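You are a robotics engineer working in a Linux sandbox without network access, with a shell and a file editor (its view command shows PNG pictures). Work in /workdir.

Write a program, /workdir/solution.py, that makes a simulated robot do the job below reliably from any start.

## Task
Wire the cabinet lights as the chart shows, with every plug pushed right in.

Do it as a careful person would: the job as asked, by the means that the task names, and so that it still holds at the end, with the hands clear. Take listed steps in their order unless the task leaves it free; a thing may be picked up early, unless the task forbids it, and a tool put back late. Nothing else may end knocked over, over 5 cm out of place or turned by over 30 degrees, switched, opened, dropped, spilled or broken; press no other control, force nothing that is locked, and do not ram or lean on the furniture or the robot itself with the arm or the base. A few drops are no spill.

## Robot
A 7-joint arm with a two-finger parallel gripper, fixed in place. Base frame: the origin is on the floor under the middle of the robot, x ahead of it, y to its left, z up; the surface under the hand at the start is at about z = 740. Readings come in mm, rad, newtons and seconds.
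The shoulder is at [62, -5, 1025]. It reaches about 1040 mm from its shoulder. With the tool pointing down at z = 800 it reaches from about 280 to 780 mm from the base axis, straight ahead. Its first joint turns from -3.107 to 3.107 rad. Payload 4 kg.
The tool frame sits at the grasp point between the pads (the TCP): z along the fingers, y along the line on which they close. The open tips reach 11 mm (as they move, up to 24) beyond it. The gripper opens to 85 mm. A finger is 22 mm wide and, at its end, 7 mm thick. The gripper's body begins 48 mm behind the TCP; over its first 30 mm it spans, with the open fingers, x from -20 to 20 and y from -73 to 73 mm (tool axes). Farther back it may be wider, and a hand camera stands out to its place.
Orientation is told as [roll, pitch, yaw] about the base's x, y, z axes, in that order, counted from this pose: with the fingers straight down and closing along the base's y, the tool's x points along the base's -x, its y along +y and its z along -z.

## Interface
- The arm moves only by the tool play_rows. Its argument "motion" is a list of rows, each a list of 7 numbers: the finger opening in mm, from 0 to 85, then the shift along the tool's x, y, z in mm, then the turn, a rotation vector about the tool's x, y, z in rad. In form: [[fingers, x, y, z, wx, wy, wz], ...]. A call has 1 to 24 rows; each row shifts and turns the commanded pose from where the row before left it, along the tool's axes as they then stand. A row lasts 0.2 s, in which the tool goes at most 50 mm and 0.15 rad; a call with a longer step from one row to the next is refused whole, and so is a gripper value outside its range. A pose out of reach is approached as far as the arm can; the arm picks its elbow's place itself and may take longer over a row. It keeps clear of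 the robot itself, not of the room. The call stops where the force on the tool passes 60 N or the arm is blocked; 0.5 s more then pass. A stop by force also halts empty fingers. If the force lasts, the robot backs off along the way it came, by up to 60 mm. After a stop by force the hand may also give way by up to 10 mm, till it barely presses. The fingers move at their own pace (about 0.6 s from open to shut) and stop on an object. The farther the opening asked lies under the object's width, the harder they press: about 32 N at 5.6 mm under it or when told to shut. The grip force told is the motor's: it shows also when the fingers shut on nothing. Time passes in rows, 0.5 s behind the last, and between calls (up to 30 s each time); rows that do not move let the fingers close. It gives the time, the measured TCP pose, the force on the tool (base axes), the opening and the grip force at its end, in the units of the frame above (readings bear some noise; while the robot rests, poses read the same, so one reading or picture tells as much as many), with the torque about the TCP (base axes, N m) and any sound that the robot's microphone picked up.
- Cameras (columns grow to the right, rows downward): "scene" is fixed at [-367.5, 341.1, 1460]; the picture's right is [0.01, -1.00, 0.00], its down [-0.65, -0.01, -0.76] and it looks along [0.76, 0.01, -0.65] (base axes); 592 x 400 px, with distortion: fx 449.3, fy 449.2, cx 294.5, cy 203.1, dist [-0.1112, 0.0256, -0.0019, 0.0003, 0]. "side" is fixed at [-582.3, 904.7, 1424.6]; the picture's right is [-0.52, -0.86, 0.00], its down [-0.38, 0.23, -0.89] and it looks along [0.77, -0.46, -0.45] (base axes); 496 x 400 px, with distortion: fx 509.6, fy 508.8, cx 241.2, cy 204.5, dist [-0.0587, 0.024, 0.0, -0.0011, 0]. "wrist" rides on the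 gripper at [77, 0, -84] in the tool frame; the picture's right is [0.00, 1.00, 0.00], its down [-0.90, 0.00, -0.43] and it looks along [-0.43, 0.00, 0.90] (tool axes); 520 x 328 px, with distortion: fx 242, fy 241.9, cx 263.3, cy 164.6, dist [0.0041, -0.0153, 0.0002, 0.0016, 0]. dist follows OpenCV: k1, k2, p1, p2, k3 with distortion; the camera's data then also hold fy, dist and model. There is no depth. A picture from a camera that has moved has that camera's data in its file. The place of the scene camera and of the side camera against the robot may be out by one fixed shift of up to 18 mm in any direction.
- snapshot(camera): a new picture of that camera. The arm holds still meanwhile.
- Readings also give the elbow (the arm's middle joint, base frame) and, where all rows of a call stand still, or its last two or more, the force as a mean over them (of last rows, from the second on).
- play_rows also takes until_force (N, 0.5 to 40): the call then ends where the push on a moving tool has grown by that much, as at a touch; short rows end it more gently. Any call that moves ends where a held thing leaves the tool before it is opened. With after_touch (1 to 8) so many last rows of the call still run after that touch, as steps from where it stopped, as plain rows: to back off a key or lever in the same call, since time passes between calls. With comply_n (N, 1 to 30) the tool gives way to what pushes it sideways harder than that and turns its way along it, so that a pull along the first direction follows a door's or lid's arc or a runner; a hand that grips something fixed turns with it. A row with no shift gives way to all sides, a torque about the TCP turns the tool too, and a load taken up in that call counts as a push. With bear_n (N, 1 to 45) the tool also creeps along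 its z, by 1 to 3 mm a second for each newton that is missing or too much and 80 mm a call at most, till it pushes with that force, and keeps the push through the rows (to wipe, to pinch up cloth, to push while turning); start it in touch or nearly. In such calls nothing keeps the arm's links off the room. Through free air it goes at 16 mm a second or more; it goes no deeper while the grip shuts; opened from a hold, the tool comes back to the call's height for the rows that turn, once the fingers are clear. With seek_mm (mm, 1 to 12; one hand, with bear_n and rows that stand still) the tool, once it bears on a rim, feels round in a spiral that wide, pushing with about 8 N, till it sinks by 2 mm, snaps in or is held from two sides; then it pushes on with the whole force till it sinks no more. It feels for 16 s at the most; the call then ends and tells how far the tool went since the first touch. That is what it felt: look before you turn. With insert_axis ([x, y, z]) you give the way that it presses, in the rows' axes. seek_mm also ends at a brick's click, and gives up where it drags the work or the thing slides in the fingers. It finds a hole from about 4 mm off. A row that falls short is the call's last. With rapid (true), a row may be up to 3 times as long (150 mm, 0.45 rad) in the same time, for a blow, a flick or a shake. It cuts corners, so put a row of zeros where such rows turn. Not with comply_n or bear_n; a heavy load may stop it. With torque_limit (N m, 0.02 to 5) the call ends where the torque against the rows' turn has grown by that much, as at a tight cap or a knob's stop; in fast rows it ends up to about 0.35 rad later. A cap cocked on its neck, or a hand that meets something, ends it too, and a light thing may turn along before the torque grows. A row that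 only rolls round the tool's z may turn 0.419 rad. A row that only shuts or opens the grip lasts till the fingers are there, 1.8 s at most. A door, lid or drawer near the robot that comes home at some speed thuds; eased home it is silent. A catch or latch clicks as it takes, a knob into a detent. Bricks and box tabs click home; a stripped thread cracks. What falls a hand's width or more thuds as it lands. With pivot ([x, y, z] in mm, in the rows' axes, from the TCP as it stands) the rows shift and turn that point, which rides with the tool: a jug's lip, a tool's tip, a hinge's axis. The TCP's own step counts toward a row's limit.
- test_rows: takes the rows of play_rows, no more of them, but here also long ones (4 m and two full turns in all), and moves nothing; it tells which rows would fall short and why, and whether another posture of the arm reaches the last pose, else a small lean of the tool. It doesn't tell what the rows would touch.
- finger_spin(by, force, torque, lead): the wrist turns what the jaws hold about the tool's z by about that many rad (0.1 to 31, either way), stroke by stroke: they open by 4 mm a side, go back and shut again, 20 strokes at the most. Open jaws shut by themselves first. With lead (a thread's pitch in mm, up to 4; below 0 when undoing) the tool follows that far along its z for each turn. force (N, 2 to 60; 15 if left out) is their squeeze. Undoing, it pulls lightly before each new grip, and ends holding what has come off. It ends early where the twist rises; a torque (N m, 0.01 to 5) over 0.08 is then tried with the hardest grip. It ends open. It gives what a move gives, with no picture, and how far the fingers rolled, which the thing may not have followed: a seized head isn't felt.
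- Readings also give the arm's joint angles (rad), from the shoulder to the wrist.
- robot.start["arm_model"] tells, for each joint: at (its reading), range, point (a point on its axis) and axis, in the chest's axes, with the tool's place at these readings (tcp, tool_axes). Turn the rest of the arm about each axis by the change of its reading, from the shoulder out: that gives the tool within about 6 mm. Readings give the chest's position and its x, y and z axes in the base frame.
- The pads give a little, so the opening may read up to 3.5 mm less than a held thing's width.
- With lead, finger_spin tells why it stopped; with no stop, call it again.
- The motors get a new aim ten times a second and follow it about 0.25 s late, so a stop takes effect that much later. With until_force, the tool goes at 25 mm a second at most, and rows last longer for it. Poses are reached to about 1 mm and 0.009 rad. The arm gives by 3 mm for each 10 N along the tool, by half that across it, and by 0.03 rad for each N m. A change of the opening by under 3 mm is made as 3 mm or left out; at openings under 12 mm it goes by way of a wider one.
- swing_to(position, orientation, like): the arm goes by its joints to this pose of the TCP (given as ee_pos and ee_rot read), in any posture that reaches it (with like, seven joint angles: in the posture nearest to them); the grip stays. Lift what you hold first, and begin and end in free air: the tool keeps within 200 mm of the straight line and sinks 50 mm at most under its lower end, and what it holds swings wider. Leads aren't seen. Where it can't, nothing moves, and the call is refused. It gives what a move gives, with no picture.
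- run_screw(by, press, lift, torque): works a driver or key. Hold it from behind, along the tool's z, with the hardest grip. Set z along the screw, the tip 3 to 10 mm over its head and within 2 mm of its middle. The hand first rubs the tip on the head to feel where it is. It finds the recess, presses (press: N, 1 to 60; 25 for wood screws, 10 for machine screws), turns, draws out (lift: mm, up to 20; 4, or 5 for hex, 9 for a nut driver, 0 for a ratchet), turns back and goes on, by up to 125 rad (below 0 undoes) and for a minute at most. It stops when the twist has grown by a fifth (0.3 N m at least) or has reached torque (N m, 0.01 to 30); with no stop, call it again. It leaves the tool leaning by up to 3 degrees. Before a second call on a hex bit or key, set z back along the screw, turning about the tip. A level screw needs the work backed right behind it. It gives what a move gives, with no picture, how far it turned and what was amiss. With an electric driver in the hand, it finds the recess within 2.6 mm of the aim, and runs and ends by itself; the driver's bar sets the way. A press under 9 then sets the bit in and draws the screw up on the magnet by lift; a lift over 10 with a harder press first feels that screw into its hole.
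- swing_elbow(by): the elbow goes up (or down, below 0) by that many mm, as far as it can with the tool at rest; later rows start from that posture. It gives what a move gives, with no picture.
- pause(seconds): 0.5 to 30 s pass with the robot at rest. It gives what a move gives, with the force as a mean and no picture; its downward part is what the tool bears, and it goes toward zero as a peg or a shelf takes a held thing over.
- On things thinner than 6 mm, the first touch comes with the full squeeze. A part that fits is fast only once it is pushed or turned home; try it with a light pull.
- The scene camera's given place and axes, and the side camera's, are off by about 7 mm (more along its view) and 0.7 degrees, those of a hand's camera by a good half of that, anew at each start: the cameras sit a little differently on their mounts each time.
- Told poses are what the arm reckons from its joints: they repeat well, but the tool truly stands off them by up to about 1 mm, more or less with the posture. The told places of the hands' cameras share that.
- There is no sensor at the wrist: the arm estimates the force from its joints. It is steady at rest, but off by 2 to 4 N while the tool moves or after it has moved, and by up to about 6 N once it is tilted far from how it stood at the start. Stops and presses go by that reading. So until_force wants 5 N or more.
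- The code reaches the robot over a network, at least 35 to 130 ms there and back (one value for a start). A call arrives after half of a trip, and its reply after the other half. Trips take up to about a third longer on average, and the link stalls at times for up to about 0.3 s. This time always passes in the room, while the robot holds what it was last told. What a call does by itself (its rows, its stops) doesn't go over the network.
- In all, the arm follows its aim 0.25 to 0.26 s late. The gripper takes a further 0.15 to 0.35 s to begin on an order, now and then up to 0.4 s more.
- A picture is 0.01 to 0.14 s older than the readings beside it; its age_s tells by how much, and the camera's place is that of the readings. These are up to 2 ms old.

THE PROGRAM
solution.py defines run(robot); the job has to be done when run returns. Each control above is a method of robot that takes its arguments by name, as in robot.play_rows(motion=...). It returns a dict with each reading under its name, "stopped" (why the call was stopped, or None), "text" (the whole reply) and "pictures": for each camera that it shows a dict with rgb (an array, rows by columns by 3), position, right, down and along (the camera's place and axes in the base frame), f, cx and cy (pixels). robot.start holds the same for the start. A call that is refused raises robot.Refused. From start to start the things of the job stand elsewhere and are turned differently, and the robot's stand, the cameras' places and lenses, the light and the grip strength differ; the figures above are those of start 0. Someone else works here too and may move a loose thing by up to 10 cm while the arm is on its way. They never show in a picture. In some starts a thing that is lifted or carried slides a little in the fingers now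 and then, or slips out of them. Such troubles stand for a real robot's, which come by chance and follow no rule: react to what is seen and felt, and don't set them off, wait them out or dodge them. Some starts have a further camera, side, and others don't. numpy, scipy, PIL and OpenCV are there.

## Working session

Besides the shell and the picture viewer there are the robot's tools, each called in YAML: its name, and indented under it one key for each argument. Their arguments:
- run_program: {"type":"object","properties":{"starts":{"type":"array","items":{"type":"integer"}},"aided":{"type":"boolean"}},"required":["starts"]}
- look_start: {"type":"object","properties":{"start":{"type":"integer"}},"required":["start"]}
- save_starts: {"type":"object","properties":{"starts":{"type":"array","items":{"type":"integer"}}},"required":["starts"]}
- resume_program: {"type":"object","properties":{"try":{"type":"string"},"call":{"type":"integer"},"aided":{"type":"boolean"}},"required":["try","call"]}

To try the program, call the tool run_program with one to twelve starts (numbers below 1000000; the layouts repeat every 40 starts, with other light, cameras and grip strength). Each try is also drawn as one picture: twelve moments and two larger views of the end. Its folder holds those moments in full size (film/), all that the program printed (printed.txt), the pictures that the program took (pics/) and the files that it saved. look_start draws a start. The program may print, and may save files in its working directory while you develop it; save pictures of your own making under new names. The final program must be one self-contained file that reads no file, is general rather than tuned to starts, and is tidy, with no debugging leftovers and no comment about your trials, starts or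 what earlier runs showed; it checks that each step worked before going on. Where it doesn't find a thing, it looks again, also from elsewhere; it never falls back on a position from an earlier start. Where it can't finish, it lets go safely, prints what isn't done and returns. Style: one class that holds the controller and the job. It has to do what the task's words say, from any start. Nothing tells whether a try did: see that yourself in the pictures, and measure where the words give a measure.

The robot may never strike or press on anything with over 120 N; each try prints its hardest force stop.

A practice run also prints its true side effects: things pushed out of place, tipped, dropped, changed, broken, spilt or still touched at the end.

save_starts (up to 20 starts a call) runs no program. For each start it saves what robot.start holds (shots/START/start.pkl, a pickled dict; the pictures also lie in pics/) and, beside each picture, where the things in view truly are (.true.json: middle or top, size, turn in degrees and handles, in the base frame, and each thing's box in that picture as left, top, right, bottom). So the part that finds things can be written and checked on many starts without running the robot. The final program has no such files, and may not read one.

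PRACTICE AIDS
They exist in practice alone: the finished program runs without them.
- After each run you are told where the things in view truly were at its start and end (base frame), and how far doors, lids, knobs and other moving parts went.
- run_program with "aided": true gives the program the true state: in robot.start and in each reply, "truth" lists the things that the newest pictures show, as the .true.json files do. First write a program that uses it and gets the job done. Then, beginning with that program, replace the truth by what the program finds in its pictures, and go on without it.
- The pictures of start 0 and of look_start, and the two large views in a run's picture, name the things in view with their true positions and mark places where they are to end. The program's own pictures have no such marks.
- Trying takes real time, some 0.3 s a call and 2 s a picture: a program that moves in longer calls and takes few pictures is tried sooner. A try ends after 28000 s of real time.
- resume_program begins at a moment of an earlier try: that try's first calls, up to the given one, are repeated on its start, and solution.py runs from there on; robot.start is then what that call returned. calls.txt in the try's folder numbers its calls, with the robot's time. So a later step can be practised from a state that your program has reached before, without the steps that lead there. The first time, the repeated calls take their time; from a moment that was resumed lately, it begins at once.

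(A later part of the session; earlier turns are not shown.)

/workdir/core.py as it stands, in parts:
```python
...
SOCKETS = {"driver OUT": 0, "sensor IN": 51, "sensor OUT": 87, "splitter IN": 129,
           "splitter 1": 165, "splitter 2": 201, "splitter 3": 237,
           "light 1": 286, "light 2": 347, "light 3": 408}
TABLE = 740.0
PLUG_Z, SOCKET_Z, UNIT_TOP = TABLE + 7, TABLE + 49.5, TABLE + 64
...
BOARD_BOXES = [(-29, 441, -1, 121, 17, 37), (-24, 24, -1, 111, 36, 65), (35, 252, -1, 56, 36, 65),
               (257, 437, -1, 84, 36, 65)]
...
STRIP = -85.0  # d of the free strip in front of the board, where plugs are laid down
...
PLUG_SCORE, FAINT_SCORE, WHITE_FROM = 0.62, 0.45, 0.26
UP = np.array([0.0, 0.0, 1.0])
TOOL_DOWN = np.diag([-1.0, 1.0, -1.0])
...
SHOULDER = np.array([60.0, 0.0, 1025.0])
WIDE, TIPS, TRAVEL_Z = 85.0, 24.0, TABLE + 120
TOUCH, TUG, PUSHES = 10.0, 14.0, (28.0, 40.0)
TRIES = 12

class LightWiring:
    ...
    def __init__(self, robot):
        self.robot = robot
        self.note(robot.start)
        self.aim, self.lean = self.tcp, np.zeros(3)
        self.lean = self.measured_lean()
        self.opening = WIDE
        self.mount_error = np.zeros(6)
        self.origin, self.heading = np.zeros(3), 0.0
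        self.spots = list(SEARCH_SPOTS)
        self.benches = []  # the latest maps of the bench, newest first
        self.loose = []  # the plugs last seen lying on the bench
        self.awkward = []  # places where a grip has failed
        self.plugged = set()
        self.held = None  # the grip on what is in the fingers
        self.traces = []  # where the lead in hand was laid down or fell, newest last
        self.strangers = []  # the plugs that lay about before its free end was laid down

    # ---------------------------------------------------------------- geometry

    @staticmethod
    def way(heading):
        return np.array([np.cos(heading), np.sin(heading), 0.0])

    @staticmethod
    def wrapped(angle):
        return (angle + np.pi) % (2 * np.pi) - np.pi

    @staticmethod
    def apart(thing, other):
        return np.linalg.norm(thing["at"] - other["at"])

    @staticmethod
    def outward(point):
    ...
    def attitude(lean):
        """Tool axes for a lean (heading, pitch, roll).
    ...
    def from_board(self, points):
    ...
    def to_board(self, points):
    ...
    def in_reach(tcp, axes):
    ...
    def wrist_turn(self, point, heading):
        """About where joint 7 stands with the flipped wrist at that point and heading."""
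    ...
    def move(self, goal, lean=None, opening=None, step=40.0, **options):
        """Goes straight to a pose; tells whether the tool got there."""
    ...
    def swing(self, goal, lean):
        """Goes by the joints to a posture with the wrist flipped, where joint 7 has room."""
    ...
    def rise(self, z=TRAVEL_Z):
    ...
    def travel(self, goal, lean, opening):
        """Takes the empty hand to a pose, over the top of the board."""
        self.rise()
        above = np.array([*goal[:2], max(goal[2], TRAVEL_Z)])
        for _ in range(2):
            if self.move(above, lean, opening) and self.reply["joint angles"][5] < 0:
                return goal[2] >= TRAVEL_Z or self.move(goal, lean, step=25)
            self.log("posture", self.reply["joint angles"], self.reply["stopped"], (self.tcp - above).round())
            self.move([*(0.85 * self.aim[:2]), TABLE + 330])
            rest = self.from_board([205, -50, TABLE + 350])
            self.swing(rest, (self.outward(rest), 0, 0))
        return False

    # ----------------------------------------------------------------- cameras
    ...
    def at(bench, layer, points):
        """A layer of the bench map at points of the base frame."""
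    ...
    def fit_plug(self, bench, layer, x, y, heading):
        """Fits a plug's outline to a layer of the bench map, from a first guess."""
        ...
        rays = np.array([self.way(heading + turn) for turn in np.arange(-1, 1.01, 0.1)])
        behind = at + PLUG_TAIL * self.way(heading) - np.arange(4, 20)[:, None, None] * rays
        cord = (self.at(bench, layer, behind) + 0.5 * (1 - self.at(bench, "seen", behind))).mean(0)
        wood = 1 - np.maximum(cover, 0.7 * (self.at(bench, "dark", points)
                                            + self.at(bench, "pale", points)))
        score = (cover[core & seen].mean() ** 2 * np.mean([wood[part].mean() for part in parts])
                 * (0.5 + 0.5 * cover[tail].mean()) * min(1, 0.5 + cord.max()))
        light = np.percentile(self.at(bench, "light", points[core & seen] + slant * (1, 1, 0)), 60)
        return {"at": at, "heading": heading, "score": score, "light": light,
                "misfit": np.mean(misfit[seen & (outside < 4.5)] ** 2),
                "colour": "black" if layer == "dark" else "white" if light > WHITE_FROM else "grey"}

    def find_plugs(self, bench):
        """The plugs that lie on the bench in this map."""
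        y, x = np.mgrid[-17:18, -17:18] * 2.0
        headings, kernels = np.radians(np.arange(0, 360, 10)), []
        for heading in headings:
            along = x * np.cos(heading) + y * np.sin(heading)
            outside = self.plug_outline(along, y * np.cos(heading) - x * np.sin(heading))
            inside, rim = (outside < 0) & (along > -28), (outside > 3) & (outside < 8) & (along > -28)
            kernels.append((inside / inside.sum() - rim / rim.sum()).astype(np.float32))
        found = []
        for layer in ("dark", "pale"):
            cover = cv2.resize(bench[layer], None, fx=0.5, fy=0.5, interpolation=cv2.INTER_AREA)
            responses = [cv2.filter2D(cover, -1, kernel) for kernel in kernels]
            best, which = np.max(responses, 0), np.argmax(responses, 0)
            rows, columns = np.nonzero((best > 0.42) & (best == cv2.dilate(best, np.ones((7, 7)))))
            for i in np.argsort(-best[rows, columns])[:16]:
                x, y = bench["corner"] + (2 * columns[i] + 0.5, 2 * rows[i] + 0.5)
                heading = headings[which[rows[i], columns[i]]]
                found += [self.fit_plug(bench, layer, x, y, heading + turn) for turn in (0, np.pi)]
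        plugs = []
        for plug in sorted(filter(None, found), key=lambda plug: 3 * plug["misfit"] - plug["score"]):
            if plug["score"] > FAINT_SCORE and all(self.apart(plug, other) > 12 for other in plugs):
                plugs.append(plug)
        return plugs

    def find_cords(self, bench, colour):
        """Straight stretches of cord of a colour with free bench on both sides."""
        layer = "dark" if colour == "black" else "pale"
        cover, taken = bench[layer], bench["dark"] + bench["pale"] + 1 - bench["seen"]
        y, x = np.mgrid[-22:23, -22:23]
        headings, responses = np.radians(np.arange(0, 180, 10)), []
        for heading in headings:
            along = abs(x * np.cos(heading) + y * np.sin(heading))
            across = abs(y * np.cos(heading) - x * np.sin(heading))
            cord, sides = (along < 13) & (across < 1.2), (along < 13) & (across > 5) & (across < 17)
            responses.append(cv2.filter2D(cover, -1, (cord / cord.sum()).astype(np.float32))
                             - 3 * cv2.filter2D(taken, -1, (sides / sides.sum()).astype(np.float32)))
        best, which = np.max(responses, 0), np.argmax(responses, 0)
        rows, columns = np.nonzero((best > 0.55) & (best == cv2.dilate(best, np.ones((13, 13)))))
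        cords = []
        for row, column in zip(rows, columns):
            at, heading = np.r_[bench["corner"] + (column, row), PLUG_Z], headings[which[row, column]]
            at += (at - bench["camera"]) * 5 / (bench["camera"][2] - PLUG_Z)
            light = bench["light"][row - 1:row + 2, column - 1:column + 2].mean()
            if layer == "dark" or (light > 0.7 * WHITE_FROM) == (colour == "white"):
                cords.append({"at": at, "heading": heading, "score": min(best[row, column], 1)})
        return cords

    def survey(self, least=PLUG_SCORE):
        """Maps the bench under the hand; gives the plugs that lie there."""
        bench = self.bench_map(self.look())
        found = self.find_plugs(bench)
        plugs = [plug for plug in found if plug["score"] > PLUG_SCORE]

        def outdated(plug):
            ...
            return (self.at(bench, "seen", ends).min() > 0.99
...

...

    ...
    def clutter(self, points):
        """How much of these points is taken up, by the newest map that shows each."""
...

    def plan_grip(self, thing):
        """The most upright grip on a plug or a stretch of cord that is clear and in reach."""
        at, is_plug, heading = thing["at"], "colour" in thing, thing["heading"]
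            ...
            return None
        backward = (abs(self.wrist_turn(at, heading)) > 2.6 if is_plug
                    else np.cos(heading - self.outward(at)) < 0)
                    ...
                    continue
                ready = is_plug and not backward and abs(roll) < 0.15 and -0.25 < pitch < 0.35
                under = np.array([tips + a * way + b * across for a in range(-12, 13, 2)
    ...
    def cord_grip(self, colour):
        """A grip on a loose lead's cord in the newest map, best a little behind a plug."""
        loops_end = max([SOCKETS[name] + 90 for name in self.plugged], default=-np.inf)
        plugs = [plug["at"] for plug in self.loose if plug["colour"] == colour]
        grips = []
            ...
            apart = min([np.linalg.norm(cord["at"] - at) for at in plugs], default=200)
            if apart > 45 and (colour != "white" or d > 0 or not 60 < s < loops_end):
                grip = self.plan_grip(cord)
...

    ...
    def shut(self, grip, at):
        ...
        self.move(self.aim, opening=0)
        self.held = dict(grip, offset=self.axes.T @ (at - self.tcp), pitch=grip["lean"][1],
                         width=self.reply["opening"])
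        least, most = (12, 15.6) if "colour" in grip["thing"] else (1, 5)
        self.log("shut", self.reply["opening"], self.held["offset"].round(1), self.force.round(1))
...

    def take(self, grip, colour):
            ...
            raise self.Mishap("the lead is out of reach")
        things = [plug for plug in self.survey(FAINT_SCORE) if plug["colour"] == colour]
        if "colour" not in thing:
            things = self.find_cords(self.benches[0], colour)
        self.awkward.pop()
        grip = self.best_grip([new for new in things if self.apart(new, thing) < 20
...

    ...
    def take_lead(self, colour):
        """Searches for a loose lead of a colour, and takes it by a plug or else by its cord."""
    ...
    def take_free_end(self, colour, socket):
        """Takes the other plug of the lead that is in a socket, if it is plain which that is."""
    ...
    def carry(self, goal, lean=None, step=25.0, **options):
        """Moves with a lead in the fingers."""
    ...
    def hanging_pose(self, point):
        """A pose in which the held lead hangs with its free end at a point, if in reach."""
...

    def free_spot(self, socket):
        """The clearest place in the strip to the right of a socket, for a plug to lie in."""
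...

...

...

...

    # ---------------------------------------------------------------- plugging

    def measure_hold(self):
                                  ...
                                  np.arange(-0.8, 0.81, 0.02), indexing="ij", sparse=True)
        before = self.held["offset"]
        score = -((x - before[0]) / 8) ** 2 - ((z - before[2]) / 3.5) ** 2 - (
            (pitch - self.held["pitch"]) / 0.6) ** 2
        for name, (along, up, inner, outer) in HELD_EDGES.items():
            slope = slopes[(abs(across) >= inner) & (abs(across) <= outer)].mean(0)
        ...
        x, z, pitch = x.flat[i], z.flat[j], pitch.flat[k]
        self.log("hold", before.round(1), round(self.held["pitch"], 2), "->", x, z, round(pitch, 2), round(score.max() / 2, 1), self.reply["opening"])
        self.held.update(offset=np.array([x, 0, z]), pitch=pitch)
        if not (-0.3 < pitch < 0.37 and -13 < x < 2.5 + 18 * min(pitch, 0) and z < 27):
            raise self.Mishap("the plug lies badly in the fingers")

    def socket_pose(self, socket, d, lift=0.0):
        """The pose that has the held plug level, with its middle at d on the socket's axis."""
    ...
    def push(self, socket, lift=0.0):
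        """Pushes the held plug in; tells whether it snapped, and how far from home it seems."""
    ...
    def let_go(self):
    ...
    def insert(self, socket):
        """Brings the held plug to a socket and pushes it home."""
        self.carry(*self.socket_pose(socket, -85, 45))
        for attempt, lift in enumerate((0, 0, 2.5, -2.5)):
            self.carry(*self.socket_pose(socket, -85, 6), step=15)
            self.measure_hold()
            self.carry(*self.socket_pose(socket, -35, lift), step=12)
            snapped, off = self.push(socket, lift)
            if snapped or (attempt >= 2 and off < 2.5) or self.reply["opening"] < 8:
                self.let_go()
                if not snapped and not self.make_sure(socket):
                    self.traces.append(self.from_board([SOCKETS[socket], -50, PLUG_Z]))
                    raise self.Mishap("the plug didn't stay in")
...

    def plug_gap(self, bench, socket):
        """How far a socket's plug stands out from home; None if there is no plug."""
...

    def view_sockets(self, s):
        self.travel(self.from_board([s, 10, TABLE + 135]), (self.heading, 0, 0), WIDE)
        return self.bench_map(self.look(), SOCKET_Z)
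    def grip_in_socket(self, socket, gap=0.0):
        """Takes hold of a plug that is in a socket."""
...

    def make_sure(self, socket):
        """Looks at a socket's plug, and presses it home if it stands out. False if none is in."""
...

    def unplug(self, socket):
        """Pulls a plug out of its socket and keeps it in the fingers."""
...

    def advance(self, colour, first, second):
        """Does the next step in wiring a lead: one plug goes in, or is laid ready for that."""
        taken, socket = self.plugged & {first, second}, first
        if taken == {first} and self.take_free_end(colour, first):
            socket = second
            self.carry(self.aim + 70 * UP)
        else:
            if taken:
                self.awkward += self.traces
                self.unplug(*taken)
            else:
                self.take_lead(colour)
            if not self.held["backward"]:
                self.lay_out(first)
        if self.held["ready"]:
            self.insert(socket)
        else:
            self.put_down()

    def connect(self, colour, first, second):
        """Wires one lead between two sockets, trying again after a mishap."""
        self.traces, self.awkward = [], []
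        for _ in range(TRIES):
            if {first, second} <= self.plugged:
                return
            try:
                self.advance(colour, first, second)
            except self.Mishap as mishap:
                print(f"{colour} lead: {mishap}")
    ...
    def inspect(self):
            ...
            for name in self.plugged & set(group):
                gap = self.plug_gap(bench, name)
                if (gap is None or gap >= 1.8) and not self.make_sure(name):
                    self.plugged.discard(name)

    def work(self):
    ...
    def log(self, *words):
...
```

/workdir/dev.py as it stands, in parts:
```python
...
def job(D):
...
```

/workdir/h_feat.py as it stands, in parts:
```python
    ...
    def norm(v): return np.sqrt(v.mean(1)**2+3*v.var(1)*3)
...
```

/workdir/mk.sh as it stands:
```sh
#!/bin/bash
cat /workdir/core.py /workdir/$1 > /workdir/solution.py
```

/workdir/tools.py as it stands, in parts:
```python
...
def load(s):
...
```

```bash
cd /workdir
python3 - <<'E'
s=open('core.py').read()
def rep(a,b):
    global s
    assert s.count(a)==1,(s.count(a),a)
    s=s.replace(a,b)
rep("""        self.plugged = set()
""","""        self.plugged = set()
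        self.sockets = ()  # the two sockets of the lead that is being wired
""")
rep("""            self.move([*(0.85 * self.aim[:2]), TABLE + 330])
            rest = self.from_board([205, -50, TABLE + 350])
            self.swing(rest, (self.outward(rest), 0, 0))
        return False
""","""            radius = np.hypot(*self.aim[:2])
            self.move([*self.aim[:2] * np.clip(radius, 420, 600) / radius, TABLE + 330])
            for rest in self.from_board([(s, -20, TABLE + 350) for s in (205, 400, 0)]):
                if self.swing(rest, (self.outward(rest), 0, 0)):
                    break
        return False
""")
# A: seeds
rep('''    def find_plugs(self, bench):
        """The plugs that lie on the bench in this map."""
''','''    def find_plugs(self, bench, expected):
        """The plugs that lie on the bench in this map, some of which may be expected there."""
''')
rep("""        found = []
        for layer in ("dark", "pale"):
""","""        found = [self.fit_plug(bench, self.layer(plug["colour"]), *plug["at"][:2], plug["heading"])
                 for plug in expected if self.at(bench, "seen", plug["at"]) > 0.99]
        for layer in ("dark", "pale"):
""")
rep('''    @staticmethod
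    def plug_outline(''','''    @staticmethod
    def layer(colour):
        return "dark" if colour == "black" else "pale"

    @staticmethod
    def plug_outline(''')
rep("""        layer = "dark" if colour == "black" else "pale"
        cover, taken""","""        layer = self.layer(colour)
        cover, taken""")
rep("""    def survey(self, least=PLUG_SCORE):
""","""    def survey(self, least=PLUG_SCORE, expected=()):
""")
rep("found = self.find_plugs(bench)","found = self.find_plugs(bench, [*self.loose, *expected])")
rep("""        things = [plug for plug in self.survey(FAINT_SCORE) if plug["colour"] == colour]
        if "colour" not in thing:
            things = self.find_cords(self.benches[0], colour)
""","""        if "colour" in thing:
            things = [plug for plug in self.survey(FAINT_SCORE, [thing]) if plug["colour"] == colour]
        else:
            self.survey()
            things = self.find_cords(self.benches[0], colour)
""")
rep("""        return {"at": at, "heading": heading, "score": score, "light": light,
""","""        return {"at": at, "heading": heading, "score": score,
""")
# E, F
rep("abs(self.wrist_turn(at, heading)) > 2.6","abs(self.wrist_turn(at, heading)) > 2.7")
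rep("and abs(roll) < 0.15 and -0.25 < pitch < 0.35","and abs(roll) < 0.15 and self.can_plug(pitch)")
rep('''    def plan_grip(self, thing):
''','''    def can_plug(self, pitch):
        """Whether the tool can push a plug into the lead's sockets at this pitch."""
        poses = self.from_board([(SOCKETS[name], d, SOCKET_Z + 20)
                                 for name in self.sockets for d in (-40, -15)])
        axes = self.attitude((self.heading, pitch, 0))
        return -0.3 < pitch < 0.37 and all(self.in_reach(tcp, axes) for tcp in poses)

    def loops_end(self):
        """The s up to which the loops of the leads that are in may lie."""
        return max([SOCKETS[name] + 90 for name in self.plugged], default=-np.inf)

    def plan_grip(self, thing):
''')
rep("""        loops_end = max([SOCKETS[name] + 90 for name in self.plugged], default=-np.inf)
        plugs = [plug["at"]""","""        plugs = [plug["at"]""")
rep("not 60 < s < loops_end):","not 60 < s < self.loops_end()):")
a=s.index("    def free_spot(self, socket):"); b=s.index("    # ---------------------------------------------------------------- plugging")
s=s[:a]+'''    def free_spot(self, s):
        """The clearest place in the strip to the right of s, for a plug to lie in."""
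        y, x = np.mgrid[-50:51:2, -50:51:2]
        patch = np.stack([x, y, 0 * x], -1)[np.hypot(x, y) < 50]

        def cost(spot):
            point = self.from_board(spot)
            near = sum(np.linalg.norm(plug["at"] - point) < 130 for plug in self.loose)
            near += sum(np.linalg.norm(place - point) < 50 for place in self.awkward)
            return (10 * self.clutter(point + patch) + 0.5 * near + abs(spot[1] - STRIP) / 200
                    + abs(spot[0] - s - 240) / 500 + max(0, self.loops_end() + 20 - spot[0]) / 100
                    + max(0, np.linalg.norm(point - SHOULDER) - 720) / 100)

        return self.from_board(min(([s + along, STRIP + d, PLUG_Z]
                                    for along in range(140, 301, 20) for d in (0, 15)), key=cost))

    def lift_clear(self):
        """Lifts the held lead, drawing it away from the board, till it hangs free."""
        here = np.maximum(self.to_board(self.tcp)[:2], (-np.inf, STRIP))
        nearest = np.clip(here, BOARD_BOXES[0][0:4:2], BOARD_BOXES[0][1:4:2])
        clear = nearest + (here - nearest) * max(1, 80 / (np.linalg.norm(here - nearest) + 0.1))
        front = np.array([540 if here[0] > 205 else -120, -20])
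        for t in np.linspace(0, 1, 11):
            tcp, lean = self.hanging_pose(self.from_board([*clear + t * (front - clear), HANG_Z]))
            if self.in_reach(tcp, self.attitude(lean)):
                break
        self.carry(self.aim + 95 * UP, until_force=TUG)
        self.carry(tcp, lean, until_force=TUG)
        self.loose = [plug for plug in self.loose if plug["colour"] != self.held["colour"]
                      or self.apart(plug, self.held["thing"]) > 55]

    def lay_out(self, s):
        """Brings the hanging lead down at s in the strip, laying its free end in the open."""
        spot = self.free_spot(s)
        self.strangers, self.traces = self.loose[:], [spot]
        self.log("spot", self.to_board(spot).round())
        self.carry(*self.hanging_pose(np.r_[spot[:2], HANG_Z]), step=20)
        self.carry(*self.hanging_pose(spot + 5 * UP), step=7)
        self.carry(self.from_board([s, STRIP, TABLE + 115]), (self.heading, 0, 0))

    def past_loops(self, s):
        """The next s at which a plug can lie clear of the loops, as far as its lead allows."""
        anchors = [SOCKETS[name] + 280 for name in self.plugged & set(self.sockets)]
        return max(s, min([self.loops_end(), *anchors]))

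    def put_down(self):
        """Lays what is held on the bench in front of the board, and takes the hand clear."""
        if self.held is not None:
            s, d, _ = self.to_board(self.tcp)
            if -80 < s < 500 or d < STRIP:
                s, d = self.past_loops(s), STRIP
            above = self.from_board([s, d, TRAVEL_Z])
            lean = ((self.outward(above) + 3, 0, 0) if self.held["backward"]
                    else (self.heading, np.clip(self.lean[1], 0, 0.4) * (d > STRIP), 0))
            self.rise()
            self.move(above, lean, step=10, until_force=TOUCH)
            self.move([*self.aim[:2], TABLE + 34], step=10, until_force=TOUCH)
            self.traces.append(np.r_[self.tcp[:2], PLUG_Z])
            self.held = None
        self.move(self.aim, opening=max(self.opening, 24))
        self.rise()

'''+s[b:]
rep("WIDE, TIPS, TRAVEL_Z = 85.0, 24.0, TABLE + 120\n","WIDE, TIPS, TRAVEL_Z = 85.0, 24.0, TABLE + 120\nHANG_Z = TABLE + 75  # the free end of a hanging lead passes over the board at this height\n")
# B
rep("""        before = self.held["offset"]
        score = -((x - before[0]) / 8) ** 2 - ((z - before[2]) / 3.5) ** 2 - (
            (pitch - self.held["pitch"]) / 0.6) ** 2
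""","""        taken, tilt = self.held["taken"], pitch - self.held["lean"][1]
        score = -(((x - taken[0]) / 8) ** 2 + ((z - taken[2] + 9 * abs(tilt)) / 3.5) ** 2
                  + (tilt / 0.6) ** 2)
""")
rep('self.log("hold", before.round(1), round(self.held["pitch"], 2)','self.log("hold", taken.round(1), round(self.held["lean"][1], 2)')
rep("""        self.held = dict(grip, offset=self.axes.T @ (at - self.tcp), pitch=grip["lean"][1],
                         width=self.reply["opening"])
""","""        offset = self.axes.T @ (at - self.tcp)
        self.held = dict(grip, taken=offset, offset=offset, pitch=grip["lean"][1],
                         width=self.reply["opening"])
""")
rep("if not (-0.3 < pitch < 0.37 and -13 < x","if not (self.can_plug(pitch) and -13 < x")
rep("""        self.carry(*self.socket_pose(socket, -85, 45))
        for attempt, lift in enumerate((0, 0, 2.5, -2.5)):
            self.carry(*self.socket_pose(socket, -85, 6), step=15)
""","""        before = self.from_board([SOCKETS[socket], STRIP - 4, SOCKET_Z + 27])
        upright = (self.heading, 0, 0)
        self.carry(before + 39 * UP, upright)
        for attempt, lift in enumerate((0, 0, -2.5, 2.5)):
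            self.carry(before, upright, step=15)
""")
rep("""            if snapped or (attempt >= 2 and off < 2.5) or self.reply["opening"] < 8:
                self.let_go()
                if not snapped and not self.make_sure(socket):
""","""            if snapped or (attempt > 0 and off < 3.5) or self.reply["opening"] < 8:
                self.let_go()
                if not snapped and not self.press_home(socket):
""")
a=s.index("    def make_sure(self, socket):"); b=s.index("    def unplug(self, socket):")
s=s[:a]+'''    def press_home(self, socket):
        """Grips a socket's plug anew and presses it till it snaps or goes no further.

        False if no plug is in the socket.
        """
        for _ in range(3):
            gap = self.plug_gap(self.view_sockets(SOCKETS[socket]), socket)
            if gap is None:
                return False
            self.grip_in_socket(socket, max(gap, 0))
            snapped, off = self.push(socket)
            self.let_go()
            if snapped or gap < 1.8 or off > gap - 0.7:
                break
        return True

'''+s[b:]
rep("""                gap = self.plug_gap(bench, name)
                if (gap is None or gap >= 1.8) and not self.make_sure(name):
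                    self.plugged.discard(name)
""","""                if (not self.looks_home(bench, name)
                        and not self.looks_home(self.view_sockets(SOCKETS[name]), name)
                        and not self.press_home(name)):
                    self.plugged.discard(name)
""")
rep('''    def view_sockets(self, s):
''','''    def looks_home(self, bench, socket):
        gap = self.plug_gap(bench, socket)
        return gap is not None and gap < 1.8

    def view_sockets(self, s):
''')
a=s.index("    def advance(self, colour, first, second):"); b=s.index("            try:\n                self.advance(")
s=s[:a]+'''    def advance(self, colour, first, second):
        """Does the next step in wiring a lead: one plug goes in, or is laid ready for that."""
        taken, socket = self.plugged & {first, second}, first
        if taken == {first} and self.take_free_end(colour, first):
            socket = second
            self.carry(self.aim + 70 * UP)
        else:
            if taken:
                self.awkward += self.traces
                self.unplug(*taken)
            else:
                self.take_lead(colour)
            if not self.held["backward"]:
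                s = SOCKETS[first]
                self.lift_clear()
                self.lay_out(s if self.held["ready"] else self.past_loops(s))
        if self.held["ready"]:
            self.insert(socket)
        else:
            self.put_down()

    def connect(self, colour, first, second):
        """Wires one lead between two sockets, trying again after a mishap."""
        self.sockets, self.traces, self.awkward = (first, second), [], []
        for _ in range(TRIES):
            if {first, second} <= self.plugged:
                return
'''+s[b:]
open('core.py','w').write(s)
E
python3 -c "import core" && cat dev.py | head -30
```

```text
from tools import *
import glob, importlib, core
from core import *
class Fake:
    start=load(0)
def job(D):
    J=LightWiring(Fake); J.origin,J.heading,J.mount_error=D['origin'],D['heading'],D['mount']; return J
SURV={int(f.split('start')[1].split('/')[0]):f for f in sorted(glob.glob('/workdir/runs/00[89]*/survey.pkl'))}
def surv(s): return pickle.load(open(SURV[s],'rb'))
```

```bash
cd /workdir && python3 - <<'E'
s=open('core.py').read()
a=s.index("            if -80 < s < 500 or d < STRIP:"); b=s.index("            self.rise()\n            self.move(above, lean, step=10")
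s=s[:a]+'''            if (-80 < s < 500 or d < STRIP
                    or not self.in_reach(np.r_[self.tcp[:2], TRAVEL_Z], TOOL_DOWN)):
                s, d = self.past_loops(np.clip(s, -120, 560)), STRIP
            above = self.from_board([s, d, TRAVEL_Z])
            lean = (self.outward(above) + 3 if self.held["backward"] else self.heading, 0, 0)
'''+s[b:]
open('core.py','w').write(s)
E
./mk.sh t_job.py && python3 - <<'E'
from dev import *
import time
D=pickle.load(open('runs/020_start56/survey.pkl','rb')); J=job(D); J.sockets=('splitter 1','light 1')
print([J.can_plug(p) for p in (-.3,-.2,0,.2,.3,.4)])
for p in D['pics'][7:14]:
    J.look=lambda: p; J.plugged=p['plugged']; t=time.time()
    print([(q['colour'],round(q['score'],2)) for q in J.survey()],round(time.time()-t,2))
print(J.to_board(J.free_spot(437)),J.past_loops(100))
D=pickle.load(open('runs/020_start7/survey.pkl','rb')); J=job(D); J.sockets=('splitter 1','light 1')
print([J.can_plug(p) for p in (-.3,-.2,0,.2,.3,.4)])
E
```

```text
[False, True, True, True, True, False]
[('white', np.float32(0.98)), ('white', np.float32(0.96)), ('black', np.float32(0.91)), ('black', np.float32(0.91))] 1.17
[('black', np.float32(0.99)), ('black', np.float32(0.94))] 0.86
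[] 0.62
[('black', np.float32(0.93))] 1.14
[('black', np.float32(0.96))] 0.61
[] 0.45
[('white', np.float32(0.98)), ('grey', np.float32(0.97)), ('white', np.float32(0.96)), ('white', np.float32(0.95)), ('white', np.float32(0.95))] 1.21
[677. -85. 747.] 141
[False, True, True, True, False, False]
```

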